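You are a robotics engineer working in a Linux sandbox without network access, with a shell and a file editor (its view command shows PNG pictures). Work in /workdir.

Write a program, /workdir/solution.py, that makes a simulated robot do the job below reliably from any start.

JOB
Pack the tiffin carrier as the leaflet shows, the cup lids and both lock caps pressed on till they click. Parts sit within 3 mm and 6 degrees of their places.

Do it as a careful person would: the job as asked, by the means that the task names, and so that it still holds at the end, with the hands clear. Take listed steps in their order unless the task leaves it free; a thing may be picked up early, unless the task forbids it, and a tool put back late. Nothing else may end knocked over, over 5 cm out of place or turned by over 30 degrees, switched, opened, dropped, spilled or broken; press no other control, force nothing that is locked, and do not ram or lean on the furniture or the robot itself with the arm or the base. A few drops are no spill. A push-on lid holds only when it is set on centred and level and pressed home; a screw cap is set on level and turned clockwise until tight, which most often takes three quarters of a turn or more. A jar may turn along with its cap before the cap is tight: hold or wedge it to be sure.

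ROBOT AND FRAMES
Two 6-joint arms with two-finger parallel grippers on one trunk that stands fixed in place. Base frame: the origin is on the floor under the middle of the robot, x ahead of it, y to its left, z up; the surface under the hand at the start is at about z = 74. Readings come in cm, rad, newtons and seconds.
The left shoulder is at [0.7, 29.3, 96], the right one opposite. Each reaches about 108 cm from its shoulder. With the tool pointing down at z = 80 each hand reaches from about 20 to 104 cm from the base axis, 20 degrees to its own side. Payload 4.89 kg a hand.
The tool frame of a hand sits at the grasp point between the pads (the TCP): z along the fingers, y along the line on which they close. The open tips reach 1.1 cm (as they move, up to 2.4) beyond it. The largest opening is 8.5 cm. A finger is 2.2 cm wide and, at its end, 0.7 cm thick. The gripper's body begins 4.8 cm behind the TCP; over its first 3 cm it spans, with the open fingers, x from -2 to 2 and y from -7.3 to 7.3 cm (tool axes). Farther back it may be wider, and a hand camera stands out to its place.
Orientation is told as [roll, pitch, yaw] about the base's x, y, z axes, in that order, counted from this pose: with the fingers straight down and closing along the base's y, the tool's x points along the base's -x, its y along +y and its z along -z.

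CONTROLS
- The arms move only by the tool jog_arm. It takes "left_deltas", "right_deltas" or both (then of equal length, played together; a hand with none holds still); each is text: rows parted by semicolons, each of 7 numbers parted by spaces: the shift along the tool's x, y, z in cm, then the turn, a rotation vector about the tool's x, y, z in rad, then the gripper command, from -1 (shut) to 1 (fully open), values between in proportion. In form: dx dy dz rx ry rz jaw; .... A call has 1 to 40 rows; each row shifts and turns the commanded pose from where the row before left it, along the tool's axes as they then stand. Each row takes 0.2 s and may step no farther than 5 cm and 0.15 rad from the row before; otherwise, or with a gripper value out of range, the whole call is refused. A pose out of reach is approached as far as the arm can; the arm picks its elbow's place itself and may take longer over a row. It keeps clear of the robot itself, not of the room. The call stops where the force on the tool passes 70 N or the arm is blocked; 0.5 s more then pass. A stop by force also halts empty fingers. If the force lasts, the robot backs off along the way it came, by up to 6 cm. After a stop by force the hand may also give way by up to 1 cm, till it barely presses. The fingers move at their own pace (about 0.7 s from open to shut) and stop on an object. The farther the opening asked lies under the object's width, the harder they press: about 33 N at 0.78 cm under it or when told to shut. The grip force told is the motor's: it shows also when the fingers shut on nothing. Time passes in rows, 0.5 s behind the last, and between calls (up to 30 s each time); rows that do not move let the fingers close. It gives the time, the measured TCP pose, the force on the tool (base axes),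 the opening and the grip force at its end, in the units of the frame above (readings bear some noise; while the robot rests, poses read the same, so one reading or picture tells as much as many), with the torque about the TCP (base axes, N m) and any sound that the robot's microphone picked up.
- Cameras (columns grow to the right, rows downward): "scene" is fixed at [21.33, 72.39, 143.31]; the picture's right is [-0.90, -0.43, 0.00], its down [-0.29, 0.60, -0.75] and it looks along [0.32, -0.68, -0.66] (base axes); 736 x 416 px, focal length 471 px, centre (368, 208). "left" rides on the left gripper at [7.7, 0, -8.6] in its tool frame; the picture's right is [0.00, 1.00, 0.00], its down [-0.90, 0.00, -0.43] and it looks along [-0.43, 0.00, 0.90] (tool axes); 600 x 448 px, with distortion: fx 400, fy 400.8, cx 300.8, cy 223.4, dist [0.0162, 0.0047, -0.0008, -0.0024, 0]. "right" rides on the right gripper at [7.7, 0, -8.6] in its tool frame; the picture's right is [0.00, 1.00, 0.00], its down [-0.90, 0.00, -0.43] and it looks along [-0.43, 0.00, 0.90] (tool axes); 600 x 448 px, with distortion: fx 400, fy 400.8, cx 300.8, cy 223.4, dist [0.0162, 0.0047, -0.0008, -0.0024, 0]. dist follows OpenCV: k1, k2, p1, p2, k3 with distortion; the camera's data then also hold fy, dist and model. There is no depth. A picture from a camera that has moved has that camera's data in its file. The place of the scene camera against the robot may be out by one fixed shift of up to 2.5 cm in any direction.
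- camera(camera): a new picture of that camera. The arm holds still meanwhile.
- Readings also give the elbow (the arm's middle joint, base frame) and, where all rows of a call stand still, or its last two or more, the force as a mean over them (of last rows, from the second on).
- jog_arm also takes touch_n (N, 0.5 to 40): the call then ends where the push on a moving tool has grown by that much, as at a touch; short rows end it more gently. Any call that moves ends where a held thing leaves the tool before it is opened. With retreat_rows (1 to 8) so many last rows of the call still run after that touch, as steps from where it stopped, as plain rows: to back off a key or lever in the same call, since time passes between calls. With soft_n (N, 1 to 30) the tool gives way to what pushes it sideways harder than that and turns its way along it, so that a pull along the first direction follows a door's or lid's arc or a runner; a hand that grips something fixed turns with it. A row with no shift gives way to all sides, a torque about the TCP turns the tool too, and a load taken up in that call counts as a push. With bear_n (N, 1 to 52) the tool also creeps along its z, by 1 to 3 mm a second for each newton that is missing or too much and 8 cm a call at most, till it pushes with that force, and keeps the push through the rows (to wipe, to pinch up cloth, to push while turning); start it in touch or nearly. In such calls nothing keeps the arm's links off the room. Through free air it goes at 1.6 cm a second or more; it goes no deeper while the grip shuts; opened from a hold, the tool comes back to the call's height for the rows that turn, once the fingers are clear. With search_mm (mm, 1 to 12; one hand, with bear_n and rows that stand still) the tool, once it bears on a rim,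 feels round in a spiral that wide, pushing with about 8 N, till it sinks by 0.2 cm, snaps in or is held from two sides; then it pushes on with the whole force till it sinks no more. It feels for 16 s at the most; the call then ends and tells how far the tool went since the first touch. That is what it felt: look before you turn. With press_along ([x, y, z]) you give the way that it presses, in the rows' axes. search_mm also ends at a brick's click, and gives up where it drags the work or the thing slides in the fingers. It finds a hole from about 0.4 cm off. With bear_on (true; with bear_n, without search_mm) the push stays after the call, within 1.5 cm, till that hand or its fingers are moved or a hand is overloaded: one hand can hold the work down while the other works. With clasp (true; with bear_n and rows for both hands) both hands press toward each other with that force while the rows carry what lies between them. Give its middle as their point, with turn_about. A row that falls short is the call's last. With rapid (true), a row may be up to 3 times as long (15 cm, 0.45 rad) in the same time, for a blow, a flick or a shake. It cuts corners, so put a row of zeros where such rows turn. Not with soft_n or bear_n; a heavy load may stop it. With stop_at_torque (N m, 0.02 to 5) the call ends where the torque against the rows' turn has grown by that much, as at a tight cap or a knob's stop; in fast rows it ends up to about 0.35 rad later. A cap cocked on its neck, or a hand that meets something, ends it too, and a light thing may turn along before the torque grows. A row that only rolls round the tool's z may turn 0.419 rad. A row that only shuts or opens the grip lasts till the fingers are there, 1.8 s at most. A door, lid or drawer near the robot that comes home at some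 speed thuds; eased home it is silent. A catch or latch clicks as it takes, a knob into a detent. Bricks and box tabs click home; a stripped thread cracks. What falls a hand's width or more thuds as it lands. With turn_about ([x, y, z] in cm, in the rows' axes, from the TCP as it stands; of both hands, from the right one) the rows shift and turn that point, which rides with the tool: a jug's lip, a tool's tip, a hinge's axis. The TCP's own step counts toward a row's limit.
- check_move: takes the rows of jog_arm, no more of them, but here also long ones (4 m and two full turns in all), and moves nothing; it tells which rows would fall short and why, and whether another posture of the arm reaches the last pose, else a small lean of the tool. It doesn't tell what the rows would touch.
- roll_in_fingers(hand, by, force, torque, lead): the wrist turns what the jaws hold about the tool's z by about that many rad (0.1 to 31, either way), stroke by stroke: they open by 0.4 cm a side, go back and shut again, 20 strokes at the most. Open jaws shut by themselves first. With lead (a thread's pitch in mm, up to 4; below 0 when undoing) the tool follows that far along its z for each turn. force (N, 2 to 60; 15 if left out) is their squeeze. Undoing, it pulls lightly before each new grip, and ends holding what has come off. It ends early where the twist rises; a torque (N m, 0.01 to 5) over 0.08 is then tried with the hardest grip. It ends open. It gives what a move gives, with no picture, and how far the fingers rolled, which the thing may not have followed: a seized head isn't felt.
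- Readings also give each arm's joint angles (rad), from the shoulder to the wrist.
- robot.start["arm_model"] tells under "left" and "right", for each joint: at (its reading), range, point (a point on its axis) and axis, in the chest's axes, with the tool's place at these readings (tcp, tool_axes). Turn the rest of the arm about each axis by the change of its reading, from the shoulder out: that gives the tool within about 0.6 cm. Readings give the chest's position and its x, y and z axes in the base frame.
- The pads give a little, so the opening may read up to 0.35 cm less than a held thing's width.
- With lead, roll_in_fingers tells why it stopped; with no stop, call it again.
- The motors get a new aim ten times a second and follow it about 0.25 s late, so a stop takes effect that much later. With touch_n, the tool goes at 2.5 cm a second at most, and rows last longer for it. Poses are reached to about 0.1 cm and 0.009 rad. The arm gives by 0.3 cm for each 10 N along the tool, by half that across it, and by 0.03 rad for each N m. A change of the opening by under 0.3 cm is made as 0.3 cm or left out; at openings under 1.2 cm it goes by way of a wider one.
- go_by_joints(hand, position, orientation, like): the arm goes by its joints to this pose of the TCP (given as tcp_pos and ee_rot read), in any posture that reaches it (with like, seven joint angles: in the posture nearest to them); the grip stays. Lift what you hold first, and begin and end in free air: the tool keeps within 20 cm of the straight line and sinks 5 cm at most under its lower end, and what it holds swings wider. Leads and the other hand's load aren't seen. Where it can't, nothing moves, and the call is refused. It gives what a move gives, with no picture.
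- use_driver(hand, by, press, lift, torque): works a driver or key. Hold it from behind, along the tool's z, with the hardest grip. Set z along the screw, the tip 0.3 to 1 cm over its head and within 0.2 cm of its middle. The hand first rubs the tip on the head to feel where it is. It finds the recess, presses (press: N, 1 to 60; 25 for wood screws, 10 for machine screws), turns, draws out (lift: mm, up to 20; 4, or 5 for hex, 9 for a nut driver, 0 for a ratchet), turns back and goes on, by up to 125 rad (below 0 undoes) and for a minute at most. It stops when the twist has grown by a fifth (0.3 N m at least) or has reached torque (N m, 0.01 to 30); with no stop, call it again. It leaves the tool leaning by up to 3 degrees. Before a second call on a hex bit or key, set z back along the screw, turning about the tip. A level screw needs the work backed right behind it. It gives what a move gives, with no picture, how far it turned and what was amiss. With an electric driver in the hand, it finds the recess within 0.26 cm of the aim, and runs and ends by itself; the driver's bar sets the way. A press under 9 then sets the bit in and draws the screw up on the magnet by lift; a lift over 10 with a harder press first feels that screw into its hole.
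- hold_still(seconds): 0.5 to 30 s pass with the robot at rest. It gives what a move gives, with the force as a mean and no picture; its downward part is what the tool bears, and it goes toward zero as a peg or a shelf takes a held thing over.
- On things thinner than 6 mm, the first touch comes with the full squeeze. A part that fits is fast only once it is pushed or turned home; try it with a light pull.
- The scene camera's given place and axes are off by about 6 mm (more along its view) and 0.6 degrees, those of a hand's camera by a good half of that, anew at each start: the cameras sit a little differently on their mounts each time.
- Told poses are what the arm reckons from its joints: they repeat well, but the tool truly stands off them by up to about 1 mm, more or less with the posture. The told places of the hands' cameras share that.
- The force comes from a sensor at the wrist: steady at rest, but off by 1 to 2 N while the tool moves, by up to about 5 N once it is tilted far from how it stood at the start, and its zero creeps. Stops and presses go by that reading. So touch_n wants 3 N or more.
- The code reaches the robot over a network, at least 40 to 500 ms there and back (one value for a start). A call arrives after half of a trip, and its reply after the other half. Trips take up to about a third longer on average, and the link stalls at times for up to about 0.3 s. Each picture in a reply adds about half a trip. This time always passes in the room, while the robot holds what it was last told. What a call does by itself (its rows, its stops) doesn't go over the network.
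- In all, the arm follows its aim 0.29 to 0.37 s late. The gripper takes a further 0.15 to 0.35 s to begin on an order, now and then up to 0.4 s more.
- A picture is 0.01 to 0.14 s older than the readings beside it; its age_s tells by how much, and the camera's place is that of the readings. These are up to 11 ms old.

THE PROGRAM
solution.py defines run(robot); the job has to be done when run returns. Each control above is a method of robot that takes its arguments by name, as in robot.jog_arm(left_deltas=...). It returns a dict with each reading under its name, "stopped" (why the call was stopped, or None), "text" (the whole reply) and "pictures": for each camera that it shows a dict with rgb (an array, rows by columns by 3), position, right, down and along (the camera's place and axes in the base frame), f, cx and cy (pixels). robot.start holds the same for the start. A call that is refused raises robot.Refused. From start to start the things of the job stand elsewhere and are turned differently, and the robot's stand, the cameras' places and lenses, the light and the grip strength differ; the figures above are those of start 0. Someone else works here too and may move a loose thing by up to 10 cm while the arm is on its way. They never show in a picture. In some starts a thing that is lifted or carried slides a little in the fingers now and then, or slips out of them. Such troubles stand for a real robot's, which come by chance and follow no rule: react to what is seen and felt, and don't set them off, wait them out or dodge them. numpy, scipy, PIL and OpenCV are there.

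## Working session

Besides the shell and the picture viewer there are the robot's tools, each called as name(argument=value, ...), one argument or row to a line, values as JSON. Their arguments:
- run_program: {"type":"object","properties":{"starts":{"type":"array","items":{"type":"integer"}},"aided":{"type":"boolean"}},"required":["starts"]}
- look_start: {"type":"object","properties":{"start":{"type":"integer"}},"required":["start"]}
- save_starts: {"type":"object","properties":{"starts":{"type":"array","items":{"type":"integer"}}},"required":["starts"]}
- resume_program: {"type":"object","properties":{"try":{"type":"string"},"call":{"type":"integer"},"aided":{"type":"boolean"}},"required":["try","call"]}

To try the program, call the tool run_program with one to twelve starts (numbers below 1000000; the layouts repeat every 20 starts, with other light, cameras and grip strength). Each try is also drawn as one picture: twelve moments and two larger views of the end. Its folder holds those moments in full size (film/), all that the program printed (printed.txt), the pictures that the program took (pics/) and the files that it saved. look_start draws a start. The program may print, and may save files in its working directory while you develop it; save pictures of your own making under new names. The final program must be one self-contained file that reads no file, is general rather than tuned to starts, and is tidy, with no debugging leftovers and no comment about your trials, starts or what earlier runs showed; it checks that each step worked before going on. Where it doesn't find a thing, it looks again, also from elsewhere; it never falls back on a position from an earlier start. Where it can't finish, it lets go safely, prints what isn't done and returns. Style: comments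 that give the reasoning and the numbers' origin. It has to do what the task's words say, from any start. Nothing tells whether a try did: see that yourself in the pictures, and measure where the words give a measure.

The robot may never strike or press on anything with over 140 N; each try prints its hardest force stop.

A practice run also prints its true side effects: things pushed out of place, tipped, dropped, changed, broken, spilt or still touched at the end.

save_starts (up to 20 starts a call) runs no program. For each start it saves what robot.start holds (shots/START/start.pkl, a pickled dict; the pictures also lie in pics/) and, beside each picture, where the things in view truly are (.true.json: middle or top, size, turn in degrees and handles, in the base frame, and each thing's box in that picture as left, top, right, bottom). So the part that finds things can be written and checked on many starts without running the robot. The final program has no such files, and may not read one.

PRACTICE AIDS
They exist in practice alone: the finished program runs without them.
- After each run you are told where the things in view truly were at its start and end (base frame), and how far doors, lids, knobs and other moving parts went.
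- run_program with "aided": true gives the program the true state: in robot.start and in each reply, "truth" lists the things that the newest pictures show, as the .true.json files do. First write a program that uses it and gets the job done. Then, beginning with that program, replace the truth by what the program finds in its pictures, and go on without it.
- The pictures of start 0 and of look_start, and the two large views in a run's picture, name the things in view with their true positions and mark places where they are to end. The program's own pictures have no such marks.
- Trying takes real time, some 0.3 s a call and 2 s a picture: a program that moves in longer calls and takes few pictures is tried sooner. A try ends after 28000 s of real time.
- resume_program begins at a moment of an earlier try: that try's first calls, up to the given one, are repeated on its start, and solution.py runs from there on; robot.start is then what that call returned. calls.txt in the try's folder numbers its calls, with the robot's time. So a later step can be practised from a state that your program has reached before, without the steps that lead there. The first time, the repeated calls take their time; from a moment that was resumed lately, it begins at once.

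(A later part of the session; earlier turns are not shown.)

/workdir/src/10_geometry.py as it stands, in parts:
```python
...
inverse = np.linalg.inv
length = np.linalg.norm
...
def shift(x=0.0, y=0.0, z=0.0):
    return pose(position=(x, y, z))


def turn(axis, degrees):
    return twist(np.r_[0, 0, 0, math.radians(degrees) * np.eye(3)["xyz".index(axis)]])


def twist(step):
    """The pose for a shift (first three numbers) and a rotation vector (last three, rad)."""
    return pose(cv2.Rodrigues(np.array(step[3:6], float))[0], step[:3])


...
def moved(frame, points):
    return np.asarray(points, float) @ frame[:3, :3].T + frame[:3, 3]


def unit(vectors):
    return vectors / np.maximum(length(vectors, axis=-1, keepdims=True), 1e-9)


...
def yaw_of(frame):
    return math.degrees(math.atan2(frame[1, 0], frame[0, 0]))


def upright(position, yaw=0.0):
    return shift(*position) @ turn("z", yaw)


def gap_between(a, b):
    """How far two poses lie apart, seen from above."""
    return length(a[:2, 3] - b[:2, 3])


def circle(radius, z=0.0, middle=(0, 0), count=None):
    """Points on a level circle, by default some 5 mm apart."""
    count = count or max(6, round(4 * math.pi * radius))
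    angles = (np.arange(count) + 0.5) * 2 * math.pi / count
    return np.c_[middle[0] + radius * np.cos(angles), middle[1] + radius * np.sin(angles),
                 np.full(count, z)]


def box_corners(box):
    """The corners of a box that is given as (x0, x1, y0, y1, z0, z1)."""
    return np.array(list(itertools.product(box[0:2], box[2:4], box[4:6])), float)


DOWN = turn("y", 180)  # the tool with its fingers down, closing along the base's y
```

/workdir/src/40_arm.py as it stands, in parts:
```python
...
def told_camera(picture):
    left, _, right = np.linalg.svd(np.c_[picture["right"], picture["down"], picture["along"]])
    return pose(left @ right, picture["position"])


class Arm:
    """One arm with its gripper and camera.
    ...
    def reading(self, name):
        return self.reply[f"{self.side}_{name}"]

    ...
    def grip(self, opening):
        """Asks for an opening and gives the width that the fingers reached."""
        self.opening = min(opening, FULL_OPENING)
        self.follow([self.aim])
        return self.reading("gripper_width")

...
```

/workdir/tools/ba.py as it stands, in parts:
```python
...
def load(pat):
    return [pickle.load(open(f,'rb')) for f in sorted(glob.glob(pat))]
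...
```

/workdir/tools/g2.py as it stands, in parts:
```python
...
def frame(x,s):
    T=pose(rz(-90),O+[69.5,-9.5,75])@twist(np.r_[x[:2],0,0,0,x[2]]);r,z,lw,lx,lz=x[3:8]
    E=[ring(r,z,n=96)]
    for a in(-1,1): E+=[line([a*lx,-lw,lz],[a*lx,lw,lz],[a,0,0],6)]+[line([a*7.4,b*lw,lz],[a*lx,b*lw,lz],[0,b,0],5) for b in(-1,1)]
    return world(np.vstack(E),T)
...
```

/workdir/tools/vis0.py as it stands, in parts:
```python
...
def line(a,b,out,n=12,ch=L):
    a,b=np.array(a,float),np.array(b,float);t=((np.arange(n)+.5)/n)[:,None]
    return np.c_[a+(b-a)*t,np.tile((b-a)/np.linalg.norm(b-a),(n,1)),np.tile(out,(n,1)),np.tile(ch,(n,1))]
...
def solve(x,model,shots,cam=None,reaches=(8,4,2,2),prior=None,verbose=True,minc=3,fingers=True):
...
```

View /workdir/out/m1.png

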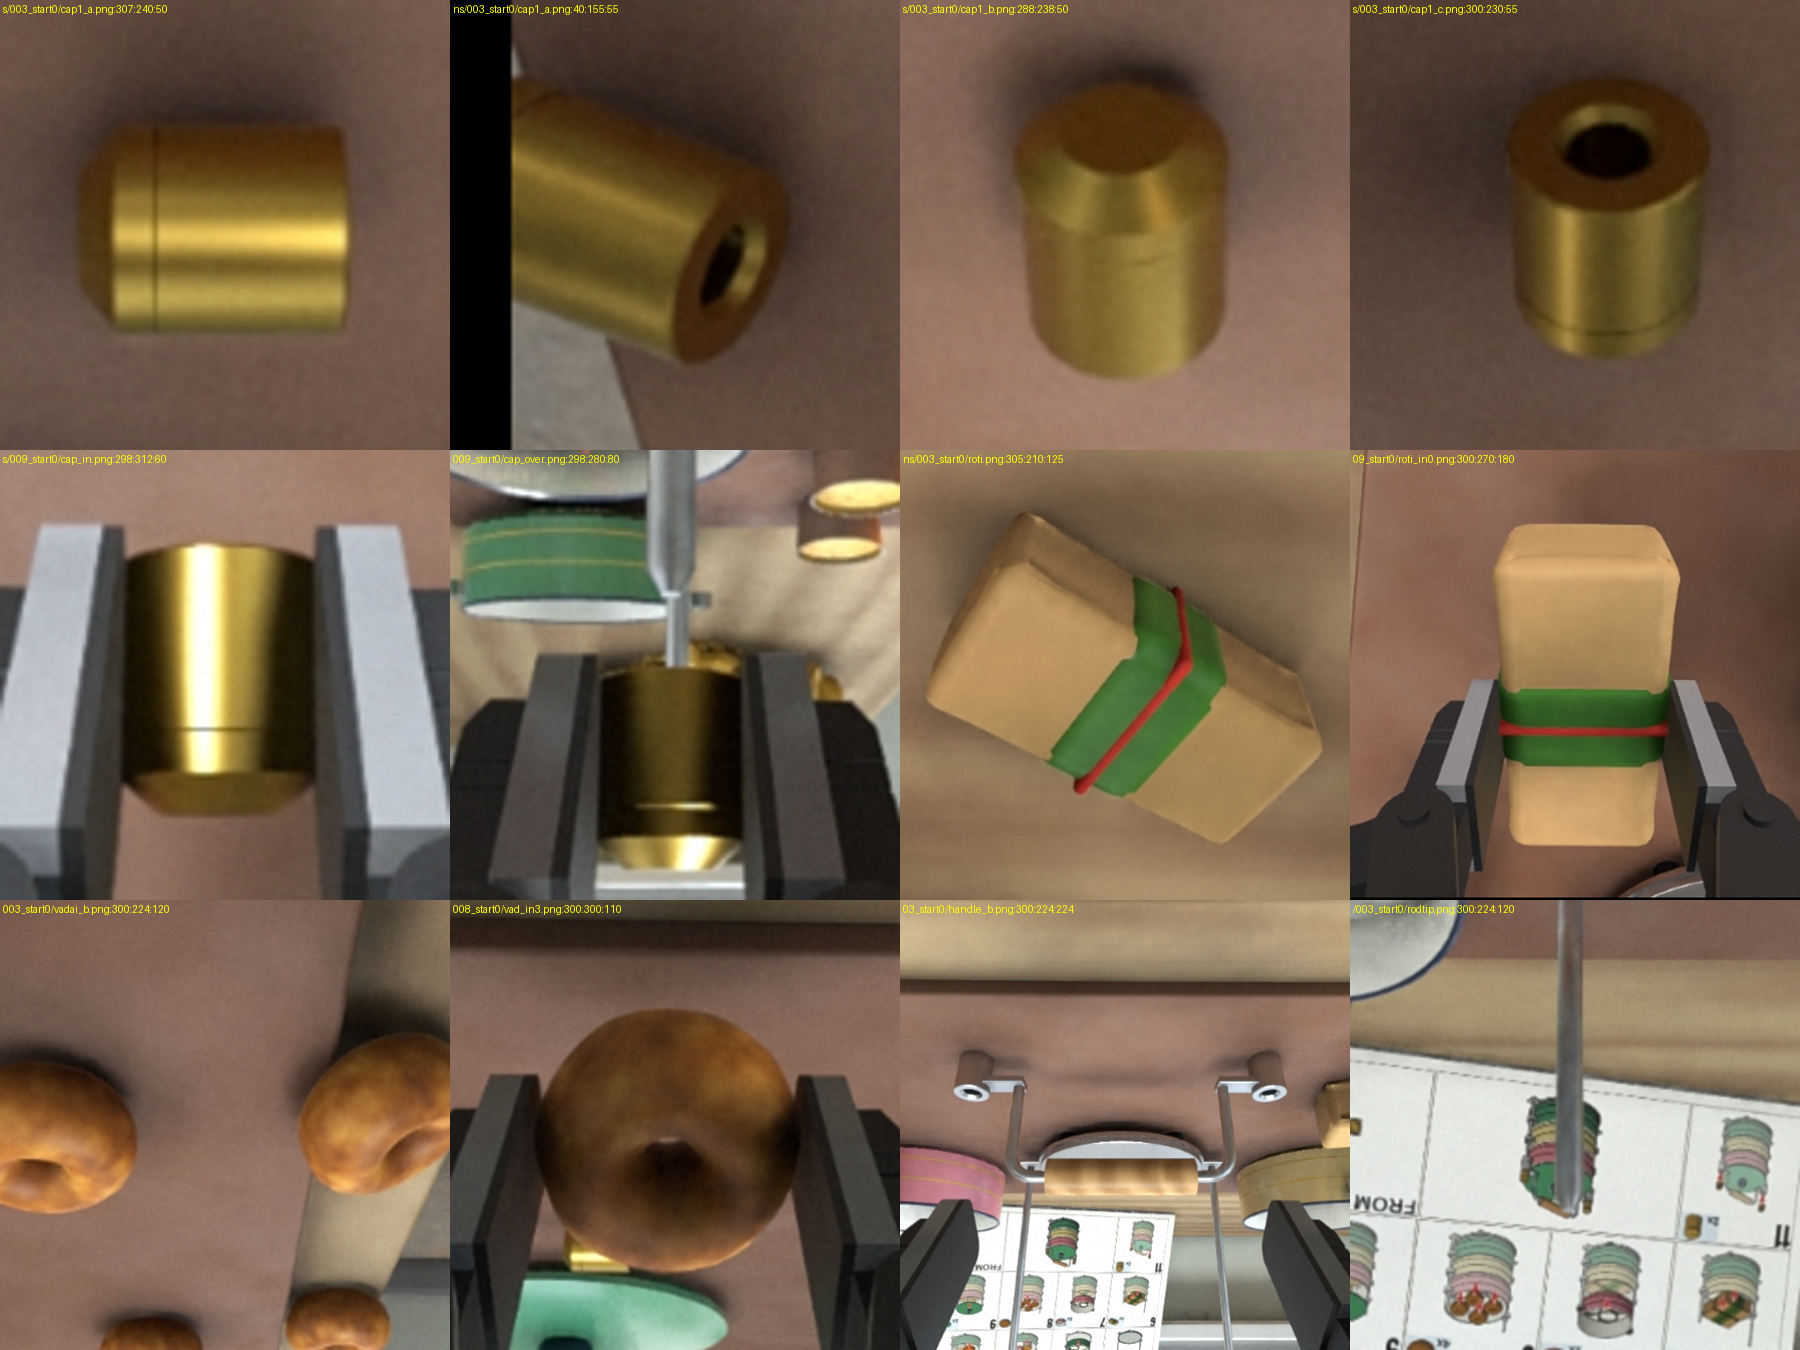

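```bash
cd /workdir
cat > src/20_parts.py <<'EOF'

# ---------------------------------------------------------------------------- the parts
# Sizes are measured from close pictures of the parts. A part's frame stands at its foot as it
# rests on the board, with x along its eyes, sleeves or length.

TABLE, BOARD = 74.0, 75.0
ROD_X, ROD_TOP = 8.0, 18.9
LIGHT, WARM, YELLOW, GREEN, RED = range(5)  # the channels of a Shot


def edge(points, channel):
    """Samples of an edge. Seen from the camera, the channel is higher to the left of their order."""
    return np.c_[points, unit(np.gradient(points, axis=0)), np.full(len(points), channel)]


def straight(start, end, count=None):
    count = count or 2 + round(2 * length(np.subtract(end, start)))
    return np.linspace(start, end, count)


def lathe(profile, middle=(0, 0), count=None):
    """Points on a turned shape that is given as (radius, z) pairs."""
    return np.vstack([circle(radius, z, middle, count) for radius, z in profile])


def wall(radius, top, middle=(0, 0)):
    return lathe([(radius, z) for z in np.arange(top, 0, -0.8)], middle)


def outline(body, eye, channel, count=48):
    """The edge that a convex body shows to an eye."""
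    rays = body - eye
    along = unit(rays.mean(0))
    right = unit(np.cross(along, np.eye(3)[np.argmin(abs(along))]))
    flat = np.c_[rays @ right, rays @ np.cross(right, along)] / (rays @ along)[:, None]
    hull = cv2.convexHull(flat.astype(np.float32), returnPoints=False).ravel()
    hull = np.r_[hull, hull[0]]
    run = np.r_[0, np.cumsum(length(np.diff(flat[hull], axis=0), axis=1))]
    steps = (np.arange(count) + 0.5) * run[-1] / count
    return edge(np.stack([np.interp(steps, run, body[hull, axis]) for axis in range(3)], 1), channel)


def tip_reach(opening):
    """How far the fingertips lie beyond the TCP: 2.4 when shut, less as their 5.7 cm links swing out."""
    return 2.4 - 5.7 + math.sqrt(5.7 ** 2 - max(opening / 2 - 0.6, 0) ** 2)


def pinch(point, opening, lean=0.0):
    """The tool pose with the middle of the fingertips at a point, leaning about the closing line."""
    return shift(*point) @ turn("y", lean) @ DOWN @ shift(z=-tip_reach(opening))


class Kind:
    """What the program knows about one sort of part."""

    name = None
    count = 1           # how many there are
    colour = None       # limits of log(red / green) and log(green / blue) of a telling patch
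    patch = None        # that patch's area and height
    height = None
    body = None         # points that span its outline
    shell = None        # points that a hand has to keep clear of
    spin = 15           # it looks and fits the same after a turn by so many degrees
    distance = 19       # from where a close look is taken
    width = None        # between the pads
    squeeze = 0.0       # the opening asked to hold it; 0 is the full force
    play = 0.7          # room for each finger on the way down to it
    drop = 0.0          # it is let go this far over its place; with 0 it is set down by touch
    leans = (0, 12, -12, 24, -24)

    @property
    def middle(self):
        return np.array([0, 0, self.height / 2])

    def edges(self, eye):
        return outline(self.body, eye, WARM)

    def spins(self):
        return [turn("z", angle) for angle in range(0, 360, self.spin)]

    def grasp(self, lean):
        raise NotImplementedError

    def grasps(self):
        """Tool poses in the part's frame, each with a cost. An upright tool is the plainest."""
        return [(abs(lean) / 12, self.grasp(lean)) for lean in self.leans]


class Frame(Kind):
    name = "frame"
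    colour, patch = (-0.15, 0.1, -0.22, 0.09), (163, 1.3)
    height, spin, distance = 1.4, 180, 32
    body = lathe([(7.2, 0.5), (7.2, 1.4)])
    shell = np.vstack([lathe([(r, 1.4) for r in (2, 4, 6, 7.2)])]
                      + [lathe([(0.3, z) for z in np.arange(ROD_TOP, 0, -0.8)], (x, 0), 4) for x in (-ROD_X, ROD_X)])

    def edges(self, eye):
        rim = circle(7.2, 1.4, count=64)
        found = [edge(rim, LIGHT)[abs(rim[:, 1]) > 1.2]]
        for sign in (-1, 1):  # the lugs that carry the rods
            corners = sign * np.array([[7.4, -1, 0], [8.75, -1, 0], [8.75, 1, 0], [7.4, 1, 0]]) + (0, 0, 1.26)
            found += [edge(straight(a, b, 7)[1:-1], LIGHT) for a, b in zip(corners, corners[1:])]
        return np.vstack(found)


class Tier(Kind):
    """White inside with a navy rim. It is pinched by its wall, as it is too wide for the jaws."""

    colour, patch = (-0.15, 0.12, -0.2, 0.12), (139, 5.1)
    height, spin, distance = 5.2, 180, 29
    width, play = 0.44, 1.1
    body = lathe([(6.3, 0), (6.9, 1.5), (6.9, 5.2)])
    eyes = np.vstack([circle(0.88, 4.62, (x, 0)) for x in (-ROD_X, ROD_X)])
    shell = np.vstack([wall(6.9, 5.2), circle(6.66, 5.2), eyes, lathe([(1, 0.5), (3, 0.5), (5, 0.5)])])

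    def __init__(self, name, paint, fittings):
        self.name = name
        self.paint = paint  # the outer wall's log(red / green) and log(green / blue)
        self.fittings = np.vstack(fittings)
        self.shell = np.vstack([self.shell, self.fittings[:, :3]])

    def edges(self, eye):
        found = [edge(circle(6.663, 5.1, count=72), LIGHT)]
        for x in (-8.02, 8.02):
            ring = circle(0.88, 4.62, (x, 0), 20)
            found.append(edge(ring, LIGHT)[abs(ring[:, 0]) > 7.5])
        inner = self.fittings[:, :3]  # these show only through the mouth
        at_rim = inner + (eye - inner) * ((5.2 - inner[:, 2]) / (eye[2] - inner[:, 2]))[:, None]
        return np.vstack(found + [self.fittings[length(at_rim[:, :2], axis=1) < 6.4]])

    def grasps(self):
        # Square to the eyes, the hand keeps farthest from the rods. The tips go 2.7 cm down the wall.
        return [(abs(swing) / 20 + abs(lean) / 12, turn("z", swing) @ shift(y=6.78) @ turn("z", flip)
                 @ pinch((0, 0, 2.5), self.width, lean))
                for swing in (0, 15, -15, 30, -30, 45, -45) for flip in (0, 180) for lean in self.leans]


def ring_seats(middles, outer, inner):
    return [edge(circle(radius, 1.2, middle, 24)[::way], LIGHT)
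            for middle in middles for radius, way in ((outer, 1), (inner, -1))]


class Cup(Kind):
    name, count = "dhal cup", 2
    colour, patch = (0.05, 0.37, 0.5, 2.5), (17, 2.8)
    height, width, squeeze = 3.0, 5.0, 4.6
    body = lathe([(2.25, 0), (2.53, 3.0)])
    shell = np.vstack([wall(2.5, 3.0), circle(1.2, 3.0)])

    def edges(self, eye):
        # The wall mirrors what is around it, so only the rim tells.
        return np.vstack([edge(circle(2.35, 3.0, count=48), WARM), edge(circle(2.53, 3.0, count=24), LIGHT)])

    def grasp(self, lean):
        return pinch((0, 0, 1.5), self.width, lean)


class Lid(Kind):
    name, count = "cup lid", 2
    colour, patch = (0.22, 0.75, 0.45, 2.0), (29, 1.1)
    height, width, squeeze = 1.55, 5.8, 5.3
    body = lathe([(2.9, 0), (2.9, 1.45), (2.7, 1.55)], count=72)
    shell = np.vstack([wall(2.9, 1.55), lathe([(0.6, 1.55), (1.8, 1.55)])])

    def grasp(self, lean):
        return pinch((0, 0, 0.35 + 0.8 * abs(math.sin(math.radians(lean)))), self.width, lean)


def rounded_box(half, radius):
    ball = unit(np.array(list(itertools.product((0, 0.5, 1), repeat=3))[1:])) * radius
    signs = np.array(list(itertools.product((-1, 1), repeat=3)))
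    return (signs[:, None] * (np.subtract(half, radius) + ball)).reshape(-1, 3) + (0, 0, half[2])


class Roti(Kind):
    name, count = "roti parcel", 2
    colour, patch = (-1.0, -0.15, 0.33, 2.0), (9, 3.0)  # the leaf band
    height, spin, distance = 3.1, 180, 22
    width, squeeze = 3.95, 3.6
    # The gap between the two parcels takes only the thin end of a finger, hence the shallow
    # grip and the release just above the floor.
    drop = 0.35
    body = rounded_box((4.2, 1.95, 1.55), 0.45)
    shell = np.vstack([straight((-4.0, y, z), (4.0, y, z)) for y, z in
                       ((-1.95, 1), (-1.95, 2), (-1.85, 2.9), (-1, 3.1), (0, 3.1), (1, 3.1), (1.85, 2.9),
                        (1.95, 2), (1.95, 1))])
    band = np.vstack([edge(straight((1.1 * s, -1.3 * s, 3.12), (1.1 * s, 1.3 * s, 3.12), 8), GREEN) for s in (-1, 1)])

    def edges(self, eye):
        return np.vstack([outline(self.body, eye, YELLOW, 64), self.band])

    def grasp(self, lean):
        return pinch((0, 0, 2.25), self.width, lean)


class Vadai(Kind):
    name, count = "vadai", 4
    colour, patch = (0.3, 0.8, 0.36, 1.6), (14, 1.1)
    height, distance = 2.2, 17
    width, squeeze = 4.15, 3.75  # this squeezes with 2 to 3 N, well under the 7 N that dent it
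    drop = 0.35                  # keeps the fingers off the seat's ring and the load off the vadai
    body = lathe([(1.15 + 0.93 * math.cos(a), 1.1 + 1.1 * math.sin(a)) for a in np.linspace(-1.5, 1.5, 15)], count=40)
    shell = lathe([(2.1, 1.1), (1.8, 1.9), (1.1, 2.2)])

    def grasp(self, lean):
        return pinch((0, 0, 0.65), self.width, lean)


class Cover(Kind):
    name = "cover"
    colour, patch = (-1.0, -0.13, -0.05, 0.45), (145, 0.9)
    height, distance, width = 3.3, 29, 2.39
    play = 1.1
    body = lathe([(6.91, 0.65), (6.91, 0.92)], count=72)
    shell = np.vstack([lathe([(r, 0.95) for r in (2.5, 4, 5.5, 6.9)]), wall(1.2, 3.3)])

    def edges(self, eye):
        return outline(self.body, eye, GREEN, 72)

    def grasp(self, lean):
        return pinch((0, 0, 1.4 + 0.8 * abs(math.sin(math.radians(lean)))), self.width, lean)


class Handle(Kind):
    name = "handle"
    colour, patch = (0.1, 0.45, 0.25, 0.65), (13, 6.8)  # the wooden bar
    height, spin, distance, width = 7.7, 180, 27, 1.77
    play = 1.1
    bar = moved(shift(z=6.83) @ turn("y", 90), lathe([(0.88, -3.6), (0.88, 3.6)], count=32))
    body = np.vstack([bar] + [wall(0.88, 2.2, (x, 0)) for x in (-ROD_X, ROD_X)])
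    shell = np.vstack([body[len(bar):]] + [straight((-3.6, y, z), (3.6, y, z)) for y, z in
                                           ((-0.88, 6.83), (0, 7.7), (0.88, 6.83))]
                      + [straight((s * 5.8, y, 2.2), (s * 5.8, y, 6.3)) for s in (-1, 1) for y in (-0.3, 0.3)]
                      + [straight((-5.3, 0, 7.1), (5.3, 0, 7.1))])

    def edges(self, eye):
        found = [outline(self.bar, eye, YELLOW, 40)]
        for x in (-ROD_X, ROD_X):
            ring = circle(0.88, 2.2, (x, 0), 28)
            found.append(edge(ring, LIGHT)[abs(ring[:, 0]) > 7.7])
        return np.vstack(found)

    def grasp(self, lean):
        return shift(z=6.83) @ pinch((0, 0, 0), self.width, lean) @ shift(z=1.3)


class Cap(Kind):
    """It rests on its side, with the bore at -x and the closed, coned end at +x."""

    name, count = "lock cap", 2
    colour, patch = (-0.05, 0.5, 0.42, 3.0), (3.6, 0.85)
    height, distance, width = 1.7, 15, 1.69
    play = 0.9
    lying = shift(x=-1.05, z=0.85) @ turn("y", 90)  # from its own axes: z from the bore to the top
    body = moved(lying, lathe([(0.85, 0), (0.85, 1.75), (0.48, 2.1)], count=32))
    shell = moved(lying, lathe([(0.85, 0), (0.85, 0.9), (0.85, 1.75), (0.48, 2.1)]))

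    def edges(self, eye):
        return outline(self.body, eye, WARM, 40)

    def spins(self):
        return [self.lying @ spin @ inverse(self.lying) for spin in super().spins()]

    def grasps(self):
        # Leaning 45 degrees toward the closed end, the tool leans as much the other way once the
        # cap stands upright. A lean of 0 serves to turn the cap round on the board.
        return [(abs(lean - 45) / 12, shift(z=0.85) @ turn("y", lean) @ turn("z", flip) @ DOWN
                 @ shift(z=0.3 - tip_reach(self.width)))
                for lean in (45, 33, 57, 22, 0) for flip in (0, 180)]


class Board(Kind):
    name, size = "board", (34.0, 88.0)
    colour, height = (0.18, 0.42, -0.02, 0.19), 1.0
    body = box_corners((-17, 17, -44, 44, 0, 1))
    shell = np.vstack([straight(a, b) for a, b in zip(body[[1, 3, 7, 5]], body[[3, 7, 5, 1]])])

    def edges(self, eye):
        return outline(self.body, eye, RED, 120)


class Leaflet(Kind):
    """An A3 sheet that leans back by 30 degrees. Its frame lies 2.5 cm behind its foot."""

    name, size = "leaflet", (5.0, 42.0)
    colour = (-0.12, 0.08, -0.12, 0.1)
    shell = np.vstack([straight((s / 2 - 3, -22, s * 0.87), (s / 2 - 3, 22, s * 0.87), 23) for s in range(1, 33, 2)])


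CUP_SEATS = [(0, -3.29), (0, 3.29)]
VADAI_SEATS = list(itertools.product((-2.61, 2.61), repeat=2))
GREEN_TIER = Tier("green tier", (-0.45, 0.4), ring_seats(CUP_SEATS, 2.666, 2.36))
CREAM_TIER = Tier("cream tier", (0.17, 0.42),
                  [edge(straight((5.5 * s, 0.135 * s, 2.2), (-5.5 * s, 0.135 * s, 2.2)), LIGHT) for s in (-1, 1)])
PINK_TIER = Tier("pink tier", (0.5, -0.08), ring_seats(VADAI_SEATS, 2.51, 2.215))
TIERS = (GREEN_TIER, CREAM_TIER, PINK_TIER)
FRAME, CUP, LID, ROTI, VADAI = Frame(), Cup(), Lid(), Roti(), Vadai()
COVER, HANDLE, CAP = Cover(), Handle(), Cap()
KINDS = (FRAME, *TIERS, CUP, LID, ROTI, VADAI, COVER, HANDLE, CAP)


def finger_boxes(opening):
    """The finger on the +y side, from its tip to its linkage, as boxes in the tool frame."""
    inner, tip = opening / 2, tip_reach(opening)
    return np.array([(-half, half, inner, inner + thick, tip - far, tip - near) for half, thick, near, far in
                     ((1.1, 0.65, 0, 0.65), (1.1, 1.3, 0.65, 3.9), (0.8, 1.8, 2.6, 3.4), (0.8, 2.3, 3.4, 4.2),
                      (0.8, 3.2, 4.2, 5.6), (1.95, 1.3, 3.9, 7.0), (1.0, 4.3, 5.6, 7.5))])
EOF
cat > src/30_vision.py <<'EOF'

# ---------------------------------------------------------------------------- seeing

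class Shot:
    """A hand camera's picture, with what is needed to lay a model over it."""

    def __init__(self, picture, arm):
        self.arm, self.tool, self.told = arm, arm.aim, told_camera(picture)
        self.focal = np.array([picture["f"], picture.get("fy", picture["f"])])
        self.centre = np.array([picture["cx"], picture["cy"]])
        self.lens = np.array(picture.get("dist", np.zeros(5)), float)
        rgb = cv2.GaussianBlur(picture["rgb"].astype(np.float32), (0, 0), 0.7)
        self.size = np.array(rgb.shape[1::-1])
        # Ratios of colours hold through shade and exposure; the added 4 tames the grain in the dark.
        red, green, blue = cv2.split(np.log(rgb + 4))
        self.colours = np.dstack([red - green, green - blue, rgb.mean(2)])
        # Each channel is scaled so that a step of 1 within two pixels stands clear of the grain.
        self.channels = [rgb.mean(2) / 7, ((red + green) / 2 - blue) / 0.07, (green - blue) / 0.035,
                         (green - red) / 0.07, (red - 2 * green + blue) / 0.04]
        fingers = finger_boxes(arm.reading("gripper_width"))
        self.fingers = np.vstack([fingers, fingers[:, [0, 1, 3, 2, 4, 5]] * (1, 1, -1, -1, 1, 1)])
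        self.load = None  # the outline of a held part, which hides what lies behind it

    @property
    def camera(self):
        return self.told @ self.arm.correction

    @property
    def eye(self):
        return self.camera[:3, 3]

    def project(self, points):
        local = moved(inverse(self.camera), points)
        x, y = (local[:, :2] / np.maximum(local[:, 2:], 0.1)).clip(-3, 3).T
        k1, k2, p1, p2 = self.lens[:4]
        r2 = x * x + y * y
        gain = 1 + k1 * r2 + k2 * r2 * r2
        return self.centre + self.focal * np.c_[x * gain + 2 * p1 * x * y + p2 * (r2 + 2 * x * x),
                                                y * gain + 2 * p2 * x * y + p1 * (r2 + 2 * y * y)]

    def point_at(self, pixel, z):
        """Where a pixel's ray meets a level plane. The lens bends it too little to matter here."""
        ray = self.camera[:3, :3] @ np.r_[(pixel - self.centre) / self.focal, 1]
        return self.eye + ray * (z - self.eye[2]) / min(ray[2], -0.05)

    def shows(self, points):
        """Which points lie in the picture and behind neither the fingers nor the load."""
        pixels = self.project(points)
        shown = ((pixels > 3) & (pixels < self.size - 4)).all(1)
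        to_tool = inverse(self.tool)
        eye = moved(to_tool, self.eye)
        rays = (moved(to_tool, points) - eye + 1e-9)[:, None]
        sides = [(self.fingers[:, k::2] + grow - eye) / rays for k, grow in ((0, -0.05), (1, 0.05))]
        enter, leave = np.minimum(*sides).max(2), np.maximum(*sides).min(2)
        shown &= ~((enter < leave) & (enter > 0) & (enter < 0.97)).any(1)
        if self.load is not None:
            shown &= sample(self.load, pixels) == 0
        return shown

    def hide(self, points):
        self.load = np.zeros(self.size[::-1], np.uint8)
        hull = cv2.convexHull(self.project(points).astype(np.int32))
        cv2.fillConvexPoly(self.load, hull, 255)
        cv2.polylines(self.load, [hull], True, 255, 12)

    def mask(self, colour):
        limits = np.array([[colour[0], colour[2], 25], [colour[1], colour[3], 256]])
        return cv2.inRange(self.colours, *limits)


def sample(image, pixels):
    """The image's values at (..., 2) pixel positions."""
    grid = pixels.astype(np.float32).reshape(len(pixels), -1, 2)
    values = cv2.remap(image, grid, None, cv2.INTER_LINEAR, borderMode=cv2.BORDER_REPLICATE)
    return values.reshape(pixels.shape[:-1] + image.shape[2:])


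class Match:
    """A model's edges laid over a picture, each with the way to the nearest such edge in it."""

    def __init__(self, shot, kind, place, reach):
        edges = kind.edges(moved(inverse(place), shot.eye))
        points = moved(place, edges[:, :3])
        shown = shot.shows(points)
        self.shot, self.share_shown = shot, shown.mean()
        edges, self.points = edges[shown], points[shown]
        self.offset, self.found = np.zeros(len(edges)), np.zeros(len(edges), bool)
        self.pull = np.zeros((len(edges), 3))  # how a point's motion moves its edge, in px per cm
        if len(edges):
            self.search(edges, place, reach)

    def search(self, edges, place, reach):
        shot = self.shot
        pixels = shot.project(self.points)
        along = unit(shot.project(self.points + 0.01 * edges[:, 3:6] @ place[:3, :3].T) - pixels)
        outward = along[:, ::-1] * (-1, 1)
        steps = np.arange(-reach - 2, reach + 3)
        lines = (pixels[:, None, None] + outward[:, None, None] * steps[:, None, None]
                 + along[:, None, None] * np.array([-1, 0, 1])[:, None])
        profile = np.zeros((len(edges), len(steps)))
        for channel in set(edges[:, 6].astype(int)):
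            rows = edges[:, 6] == channel
            profile[rows] = sample(shot.channels[channel], lines[rows]).mean(2)
        fall = profile[:, :-2] - profile[:, 2:]
        before, here, after, steps = fall[:, :-2], fall[:, 1:-1], fall[:, 2:], steps[2:-2]
        merit = np.where((here >= before) & (here > after) & (here > 1),
                         np.sqrt(abs(here)) * np.exp(-(steps / reach) ** 2), 0)
        best = np.arange(len(edges)), merit.argmax(1)
        bend = np.minimum(before[best] - 2 * here[best] + after[best], -1e-6)
        self.offset = steps[best[1]] + np.clip((before[best] - after[best]) / bend / 2, -0.5, 0.5)
        self.found = merit[best] > 0
        local = moved(inverse(shot.camera), self.points)
        slope = np.c_[outward, -(outward * local[:, :2]).sum(1) / local[:, 2]]
        self.pull = shot.focal[0] / local[:, 2:] * slope @ shot.camera[:3, :3].T

    def levers(self, axes):
        """How the edges move with a twist of the part in these axes."""
        return np.c_[self.pull @ axes[:3, :3], np.cross(self.points - axes[:3, 3], self.pull) @ axes[:3, :3]]


def agreement(matches, within=1.5):
    """The share of the shown edges that the pictures bear out; 0 where too little is shown."""
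    if max(match.share_shown for match in matches) < 0.25:
        return 0.0
    return np.concatenate([m.found * np.exp(-(m.offset / within) ** 2 / 2) for m in matches]).mean()


def robust_step(matches, levers, reach, spread, so_far):
    """The least-squares step that closes the offsets, held by a prior and deaf to stray edges."""
    offsets = np.concatenate([match.offset for match in matches])
    found = np.concatenate([match.found for match in matches])
    stiffness = np.diag(1 / np.square(spread))
    step = np.zeros(len(spread))
    for scale in (reach, reach / 2, reach / 4, reach / 4):
        weights = found / (1 + ((offsets - levers @ step) / max(scale, 0.7)) ** 2) / max(scale, 1.5) ** 2
        step = np.linalg.solve((levers.T * weights) @ levers + stiffness,
                               (levers.T * weights) @ offsets - stiffness @ so_far)
    return step


def spread(x, y, z, roll, pitch, yaw):
    """How far a guess may be off, in cm and degrees."""
    return np.r_[x, y, z, np.radians([roll, pitch, yaw])] + 1e-4


LEVEL = spread(3, 3, 0.15, 0, 0, 20)
FREE = spread(3, 3, 2, 25, 25, 20)


def fit(kind, guess, shots, doubt, reaches=(12, 8, 5, 3, 2), axes=None):
    """Moves a guessed pose until the part's edges lie on those in the pictures. Gives pose and agreement."""
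    axes = shift(*moved(guess, kind.middle)) if axes is None else axes
    change, place = np.zeros(6), guess
    for reach in reaches:
        matches = [Match(shot, kind, place, reach) for shot in shots]
        change += robust_step(matches, np.vstack([m.levers(axes) for m in matches]), reach, doubt, change)
        place = axes @ twist(change) @ inverse(axes) @ guess
    return place, agreement([Match(shot, kind, place, 3) for shot in shots])


def best_fit(kind, guesses, shots, doubt, keep=3, reaches=(12, 8, 5, 3, 2), axes=None):
    """Fits from the most promising of several guesses and gives the best outcome."""
    if len(guesses) > keep:
        guesses = sorted(guesses, key=lambda guess: -agreement(
            [Match(shot, kind, guess, reaches[0]) for shot in shots], reaches[0] / 3))[:keep]
    return max((fit(kind, guess, shots, doubt, reaches, axes) for guess in guesses), key=lambda result: result[1])


def fit_any_yaw(kind, guess, shots, doubt):
    """As fit, for a part of which only the middle is known."""
    if kind.spin < 180 and kind is not CAP:
        return fit(kind, guess, shots, doubt)
    for step, reaches in ((15, (8, 5, 3)), (4, (4, 3, 2))):
        guesses = [guess @ turn("z", angle) for angle in range(0, 180, step)]
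        guess, score = best_fit(kind, guesses, shots, doubt, 3, reaches)
    return guess, score


def patches(shot, kind):
    """The middles of the patches in a picture that have the kind's colour and about its size."""
    area, z = kind.patch[0], BOARD + kind.patch[1]
    scale = shot.focal[0] / length(shot.point_at(shot.centre, z) - shot.eye)
    # Closing bridges a string, a rod or a hole; opening parts neighbours that touch in the picture.
    mask = shot.mask(kind.colour)
    for operation, size in ((cv2.MORPH_CLOSE, 0.7), (cv2.MORPH_OPEN, 0.3 * math.sqrt(area))):
        brush = cv2.getStructuringElement(cv2.MORPH_ELLIPSE, (round(size * scale / 2) * 2 + 1,) * 2)
        mask = cv2.morphologyEx(mask, operation, brush)
    _, _, stats, middles = cv2.connectedComponentsWithStats(mask)
    for pixels, middle in zip(stats[1:, cv2.CC_STAT_AREA], middles[1:]):
        point, right, below = (shot.point_at(middle + step, z) for step in ((0, 0), (1, 0), (0, 1)))
        if 0.45 < pixels * length(np.cross(right - point, below - point)) / area < 2.4:
            yield point


def painted_as(place, shots):
    """Which tier stands there, by the colour of its outer wall."""
    points = moved(place, circle(6.9, 3.2))
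    outward = unit(points - moved(place, (0, 0, 3.2)))
    colours = np.vstack([sample(shot.colours, shot.project(points))[
        shot.shows(points) & ((outward * unit(shot.eye - points)).sum(1) > 0.15)] for shot in shots])
    if len(colours) < 8:
        return None
    return min(TIERS, key=lambda tier: length(np.median(colours[:, :2], axis=0) - tier.paint))


def detect(kind, shots, least=0.5):
    """The parts of a kind that the pictures show, as (agreement, pose), the surest first."""
    found, tried = [], []
    for point in (point for shot in shots for point in patches(shot, kind)):
        guess = upright((*point[:2], BOARD))
        if any(gap_between(guess, other) < 0.7 for other in tried) or any(
                gap_between(guess, place) < 1.6 for _, place in found):
            continue
        tried.append(guess)
        near = [shot for shot in shots if shot.shows(moved(guess, kind.body[::4])).mean() > 0.7]
        near = sorted(near, key=lambda shot: length(shot.eye - point))[:3]
        if not near:
            continue
        place, score = fit_any_yaw(kind, guess, near, spread(3, 3, 0.7, 3, 3, 20))
        if score > least and (kind not in TIERS or painted_as(place, shots) is kind):
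            found.append((score, place))
    found.sort(key=lambda result: -result[0])
    return [result for k, result in enumerate(found)
            if all(gap_between(result[1], other) > 1.6 for _, other in found[:k])]


def find_rectangle(kind, shots, z):
    """Where on a level plane a rectangle of the kind's colour stands out most from its surround."""
    cell, shape, corner = 0.5, (180, 340), np.array([30.0, -80.0])  # covers all that the arms reach
    points = np.c_[np.indices(shape).reshape(2, -1).T * cell + corner, np.full(np.prod(shape), z)]
    votes, looks = np.zeros(shape, np.float32), np.full(shape, 1e-3, np.float32)
    for shot in shots:
        shown = shot.shows(points).reshape(shape)
        votes += shown * sample(shot.mask(kind.colour), shot.project(points).reshape(*shape, 2)) / 255
        looks += shown
    inner = tuple(round(side / cell) for side in kind.size[::-1])
    outer = tuple(side + 12 for side in inner)
    results = []
    for yaw in range(-30, 31):
        turning = cv2.getRotationMatrix2D((shape[1] / 2, shape[0] / 2), -yaw, 1)
        turned = cv2.warpAffine(votes / looks, turning, shape[::-1])
        inside, around = (cv2.boxFilter(turned, -1, size, normalize=False) for size in (inner, outer))
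        contrast = inside / np.prod(inner) - (around - inside) / (np.prod(outer) - np.prod(inner))
        _, top, _, spot = cv2.minMaxLoc(contrast)
        column, row = cv2.invertAffineTransform(turning) @ (*spot, 1)
        results.append((top, upright((*(corner + cell * (np.array([row, column]) - 0.5)), TABLE), yaw)))
    return max(results, key=lambda result: result[0])
EOF
cat > tools/lib.py <<'EOF'
import sys,glob,pickle,time,os
import numpy as np, cv2
np.set_printoptions(suppress=True,precision=2,linewidth=200)
for _f in sorted(glob.glob('/workdir/src/*.py')): exec(compile(open(_f).read(),_f,'exec'))
class FakeRobot:
    def __init__(s,n): s.start=pickle.load(open(f'/workdir/shots/{n%20}/start.pkl','rb'))
def mkshot(arm,picture,reply):
    arm.reply=reply;arm.aim=told_camera(picture)@inverse(arm.mount);s=Shot(picture,arm);s.rgb=picture['rgb'];return s
def survey_of(n):
    f=glob.glob(f'/workdir/runs/01[01]_start{n}/survey.pkl')[0];r=FakeRobot(n);arms={h:Arm(r,h) for h in('left','right')}
    return arms,[mkshot(arms[d['side']],d['picture'],d['reply']) for d in pickle.load(open(f,'rb'))]
def draw(shot,kind,place,S=450,reach=3,half=None,text=''):
    m=Match(shot,kind,place,reach);uv=shot.project(m.points) if len(m.points) else shot.project(moved(place,kind.body))
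    c=(uv.min(0)+uv.max(0))/2;h=half or (uv.max(0)-uv.min(0)).max()/2+10;k=S/2/h
    M=np.array([[k,0,S/2-k*c[0]],[0,k,S/2-k*c[1]]]);im=cv2.warpAffine(shot.rgb[:,:,::-1],M,(S,S),flags=cv2.INTER_CUBIC)
    for p,f,o in zip(uv,m.found,m.offset): cv2.circle(im,tuple(np.round((M@[*p,1])*16).astype(int)),24,(255,255,0) if f and abs(o)<1.5 else (0,0,255),-1,cv2.LINE_AA,4)
    cv2.putText(im,f'{text} {kind.name} {agreement([m]):.2f}',(3,14),0,.5,(0,255,255));return im
def sheet(ims,cols,out='/workdir/out/m1.png'):
    ims=list(ims)
    while len(ims)%cols: ims.append(ims[0]*0)
    cv2.imwrite(out,np.vstack([np.hstack(ims[i:i+cols]) for i in range(0,len(ims),cols)]))
TN={'frame':'frame','green tier':'green','cream tier':'cream','pink tier':'pink','dhal cup':'dhal','cup lid':'lid','roti parcel':'roti','vadai':'vadai','cover':'cover','handle':'handle','lock cap':'cap'}
EOF
cat > tools/t_detect.py <<'EOF'
exec(open('/workdir/tools/lib.py').read())
tr=pickle.load(open('/workdir/out/truth_survey.pkl','rb'))
for n in [int(a) for a in sys.argv[1:]] or sorted(tr):
    arms,shots=survey_of(n);t0=time.time();line=[]
    for kind in KINDS:
        T=[t for t in tr[n] if TN[kind.name] in t['name']];o=[]
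        for sc,P in detect(kind,shots,.3):
            d=[np.hypot(*(P[:2,3]-t['centre'][:2])) for t in T];ok=d and min(d)<2
            dy=((yaw_of(P)-T[int(np.argmin(d))]['yaw']+90)%180-90) if ok and kind.spin==180 else 0
            o.append(f"{sc:.2f}"+('' if ok else f'@{P[0,3]:.0f},{P[1,3]:.0f}')+(f'Y{dy:.0f}' if abs(dy)>4 else ''))
        line.append(TN[kind.name]+' '+' '.join(o))
    c,B=find_rectangle(Board(),shots,75);B2,s2=fit(Board(),B,shots,LEVEL);c2,L=find_rectangle(Leaflet(),shots,74)
    print(n,' | '.join(line),f'\n    board {c:.2f}',B[:2,3],B2[:3,3],round(yaw_of(B2),1),round(s2,2),f'leaflet {c2:.2f}',L[:2,3],round(yaw_of(L)),f'{time.time()-t0:.1f}s')
EOF
python tools/t_detect.py
```

```text
1 frame 0.65 0.43@82,38 0.41@74,-23 0.35@73,13 0.35@82,36 0.34@73,15 0.32@74,-21 | green 0.85 | cream 0.72 0.61@81,37 0.38@69,-5 | pink 0.37Y4 | dhal 0.86 0.68 0.34@50,38 0.31@53,28 | lid 0.93 0.87 0.31@84,-11 0.31@57,-46 | roti 0.75 0.61 | vadai 0.92 0.91 0.90 0.72 0.49@123,-20 0.36@122,-34 0.34@61,84 0.30@50,36 | cover 0.90 | handle 0.55 0.39@83,-18 0.37@115,-34 0.37@71,81 0.34@74,76 0.34@47,65 0.33@83,-21 0.31@82,-4 0.30@65,10 | cap 0.89@50,-43 0.85@51,-38 0.77@107,-21 0.60@123,-34 0.48@106,-8 0.45@83,-11 0.43@59,-30 0.41@113,-25 0.39@60,11 0.35@53,11 0.35@58,37 
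    board 0.61 [66.75 -4.75] [66.52 -4.38 74.18] -0.0 0.55 leaflet 0.45 [ 41.   -55.04] -4 36.4s
2 frame 0.78 0.46@92,36 0.44@90,10 0.41@90,-28 | green 0.86 | cream 0.80 0.31@90,35 | pink 0.35Y-10 | dhal 0.90 0.74 | lid 0.96 0.87 0.40@82,69 | roti 0.76 0.74 | vadai 0.99 0.96 0.95 0.94 0.31@63,39 | cover 0.92 | handle 0.71 0.31@74,8 0.31@73,11 0.31@81,6 | cap 0.90@62,-38 0.86@63,-24 0.48@67,-24 0.39@68,6 0.38@78,20 0.36@77,34 0.34@63,37 0.34@65,38 0.32@67,26 
    board 0.58 [80.75 -9.25] [81.32 -9.14 73.56] 0.2 0.57 leaflet 0.57 [ 94.87 -74.61] -1 32.4s
3 frame 0.78 0.48@86,-30 0.39@85,9 0.39@85,28 0.36@85,25 0.33@85,7 0.32@87,-28 0.30@78,72 | green  | cream 0.51@84,26 0.38 0.33Y5 0.30@112,-35 | pink 0.88 | dhal 0.88 0.69 0.38@78,67 | lid 0.92 0.67 | roti 0.64 0.62 | vadai 0.97 0.97 0.96 0.91 0.35@64,21 0.31@64,30 | cover 0.93 | handle 0.70 0.45@78,78 0.43@115,-51 0.32@84,72 0.32@69,9 0.31@60,6 | cap 0.85@70,-50 0.81@74,-52 0.53@84,70 0.45@63,-43 0.45@122,-6 0.38@81,41 0.36@70,-26 0.32@112,-8 
    board 0.56 [76.25 -9.75] [76.55 -9.89 73.83] -0.1 0.67 leaflet 0.52 [102.75 -19.25] 0 34.6s
4 frame 0.78 0.49@108,-22 0.44@89,34 0.44@85,15 0.38@85,-23 0.37@111,-8 0.36@119,-4 0.35@85,13 0.35@85,-21 0.33@85,-25 0.31@87,33 | green  | cream 0.66@87,33 0.39 0.33@114,-8 0.31@77,-6 | pink 0.91 | dhal 0.93 0.86 | lid 0.90 0.89 | roti 0.75 0.71 | vadai 0.95 0.94 0.88 0.71 0.64@70,47 0.63@71,35 0.35@73,85 | cover 0.97 | handle 0.73 0.41@64,18 0.38@68,14 0.38@93,-38 0.38@65,21 0.36@62,21 0.35@64,16 0.33@60,-21 0.30@93,-8 | cap 0.92@75,-37 0.91@72,-46 0.51@59,-29 0.36@59,32 0.36@69,48 0.31@67,27 0.30@72,18 
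    board 0.57 [76.25 -4.75] [76.53 -4.63 73.78] -0.3 0.63 leaflet 0.53 [105.75 -19.75] 0 43.1s
5 frame 0.71 0.38@75,-16 0.36@74,24 0.34@80,46 0.33@75,-15 0.32@79,48 | green  | cream 0.65@78,46 0.65 | pink 0.70 | dhal 0.64 0.46 | lid 0.84 0.83 0.31@49,44 | roti 0.61 0.57 | vadai 0.97 0.96 0.68 0.68 | cover 0.96 | handle 0.58 | cap 0.93@57,-40 0.48@50,-5 0.48@105,-4 0.47@51,-28 
    board 0.57 [66.78  3.11] [66.98  3.13 73.9 ] 0.9 0.5 leaflet 0.54 [43.25 63.75] 0 36.8s
8 frame 0.47 0.41@94,26 0.40@86,-29 0.40@84,9 0.40@113,-15 0.38@84,-28 0.35@86,-26 0.34@95,28 0.33@114,-13 0.33@115,-16 | green  | cream 0.67@92,26 0.37 | pink 0.88 | dhal 0.84 0.77 0.34@61,37 | lid 0.84 0.62 | roti 0.70 0.66 | vadai 0.98 0.97 0.95 0.80@81,42 0.57@72,28 0.47 0.35@62,36 0.31@60,37 | cover 0.97 | handle 0.53 0.41@57,-38 0.34@56,30 | cap 0.95@72,-49 0.93@61,-52 0.52@59,-47 0.48@71,-33 0.46@71,-39 0.39@63,37 0.37@63,17 0.37@71,6 0.36@72,29 0.35@70,8 0.34@63,36 0.34@69,10 0.32@67,17 0.32@104,-36 0.31@64,19 
    board 0.58 [75.99 -9.23] [77.01 -9.47 73.81] 0.0 0.56 leaflet 0.46 [ 95.39 -73.12] -1 54.2s
9 frame 0.50 0.45@79,-9 0.42@85,53 0.40@85,51 0.39@80,29 0.35@79,27 0.34@79,-7 | green  | cream 0.90 0.39@83,51 | pink 0.69 | dhal 0.89 0.88 0.61@72,85 0.34@56,53 | lid 0.88 0.77 | roti 0.80 0.78 | vadai 0.83 0.83 0.69 0.63 0.30@54,44 | cover 0.87 | handle 0.69 0.37@51,28 0.35@64,34 0.33@65,24 0.32@63,29 0.31@107,8 | cap 0.79@67,-26 0.62@66,3 0.49@122,-14 0.47@115,7 0.47@55,-12 0.43@64,29 0.43@53,9 0.42@55,28 0.38@52,-28 0.38@53,24 
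    board 0.60 [70.75 10.25] [70.96 10.6  73.65] -0.4 0.61 leaflet 0.44 [101.19  -9.88] 10 32.0s
11 frame 0.68 0.43@75,15 0.38@96,-32 0.37@75,-24 0.35@79,36 0.35@75,13 0.34@78,33 | green  | cream 0.83 0.67@77,35 | pink 0.78 | dhal 0.92 0.79 | lid 0.92 0.77 | roti 0.83 0.80 0.32@94,-41 | vadai 0.97 0.97 0.91 0.80 0.69@62,36 0.67@61,26 0.32@69,74 0.31@49,-3 | cover 0.81 | handle 0.79 0.41@67,10 | cap 0.79@63,-19 0.75@48,-14 0.57@118,-23 0.52@63,-38 0.45@111,-31 0.42@117,-36 0.42@110,-17 0.38@53,20 0.38@95,-40 0.35@83,-10 0.34@52,8 0.32@48,10 0.32@49,-0 0.30@111,-29 
    board 0.54 [67.25 -5.25] [66.97 -4.76 74.31] 0.3 0.58 leaflet 0.53 [116.68 -31.1 ] 3 39.4s
13 frame 0.82 0.42@85,42 0.40@85,26 0.39@85,24 0.38@85,40 0.38@85,-14 0.36@84,-12 | green  | cream 0.70 0.70@83,41 | pink 0.56 | dhal 0.94 0.89 0.51@77,81 | lid 0.92 0.81 | roti 0.77 0.63 | vadai 0.97 0.91 0.74 0.70 0.59@77,83 0.38@64,52 0.31@64,40 | cover 0.93 | handle 0.67 0.36@58,22 0.36@68,25 0.31@58,11 0.30@79,31 | cap 0.88@73,-28 0.70@60,-3 0.48@63,-24 0.45@124,-17 0.44@69,25 0.43@70,-9 0.39@69,-22 0.37@115,2 0.36@61,50 0.36@69,23 0.34@61,39 
    board 0.57 [75.75  5.75] [76.06  5.59 73.83] -0.2 0.59 leaflet 0.44 [103.31 -10.01] -12 40.1s
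16 frame 0.72 0.52@94,51 0.42@118,-15 0.38@115,3 0.38@91,24 0.35@91,-12 | green  | cream 0.90 0.63@91,50 0.34@110,3 0.31@106,2 | pink 0.67 | dhal 0.93 0.83 0.35@82,81 | lid 0.92 0.92 0.43@83,83 0.32@63,9 0.31@63,-3 0.30@63,-25 | roti 0.86 0.77 | vadai 0.79 0.79 0.68@76,37 0.67 0.62@76,57 0.47 0.35@64,37 | cover 0.89 | handle 0.62 0.37@61,7 0.33@64,20 0.33@60,-7 0.32@66,-16 0.32@81,17 0.32@96,40 0.31@63,17 0.31@59,4 0.31@74,25 0.30@62,23 | cap 0.82@78,-31 0.61@77,-11 0.50@64,10 0.46@64,-4 0.45@64,-24 0.38@64,18 0.37@75,24 0.37@64,36 0.36@78,37 0.35@66,39 0.34@83,21 0.33@68,19 0.31@69,-11 
    board 0.57 [81.75  4.75] [81.91  5.3  73.52] -0.0 0.52 leaflet 0.59 [114.63 -10.16] 13 41.3s
17 frame 0.72 0.50@94,51 0.37@87,-10 0.36@86,30 0.34@85,28 0.34@87,-6 0.34@110,-14 | green  | cream 0.96 0.69@92,51 0.39@83,28 | pink 0.72 | dhal 0.93 0.93 | lid 0.95 0.94 | roti 0.87 0.85 | vadai 0.96 0.73 0.73 0.72 0.33@61,37 0.32@70,62 | cover 0.95 | handle 0.61@69,28 0.53 0.38@69,25 0.33@70,31 0.32@65,24 0.31@71,33 0.31@63,25 0.30@77,25 | cap 0.90@72,-32 0.90@76,-32 0.43@76,-27 0.41@71,28 0.40@68,-16 0.38@71,51 0.37@59,36 0.35@63,38 0.33@69,61 
    board 0.58 [77.75 10.25] [77.85 10.62 74.09] 0.5 0.53 leaflet 0.50 [108.11   0.81] -11 37.1s
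19 frame 0.96 0.45@69,-9 0.40@76,30 0.38@76,53 0.36@69,-6 0.33@76,28 0.30@77,55 | green  | cream 0.96 0.43@74,53 0.38@64,10 | pink 0.82 | dhal 0.90 0.83 | lid 0.91 0.69 0.30@43,23 | roti 0.90 0.88 0.33@95,-18 | vadai 0.97 0.96 0.96 0.70 0.59@123,-7 0.31@57,36 | cover 0.93 | handle 0.94 0.31@43,16 | cap 0.92@56,-7 0.83@42,-14 0.54@57,23 0.44@104,-9 0.44@55,23 0.36@119,-11 0.36@99,11 0.34@46,53 0.34@61,23 0.31@111,-14 0.30@55,36 
    board 0.66 [61.25 10.75] [61.18 10.84 73.84] -0.1 0.72 leaflet 0.84 [119.25  55.25] 0 28.6s
```

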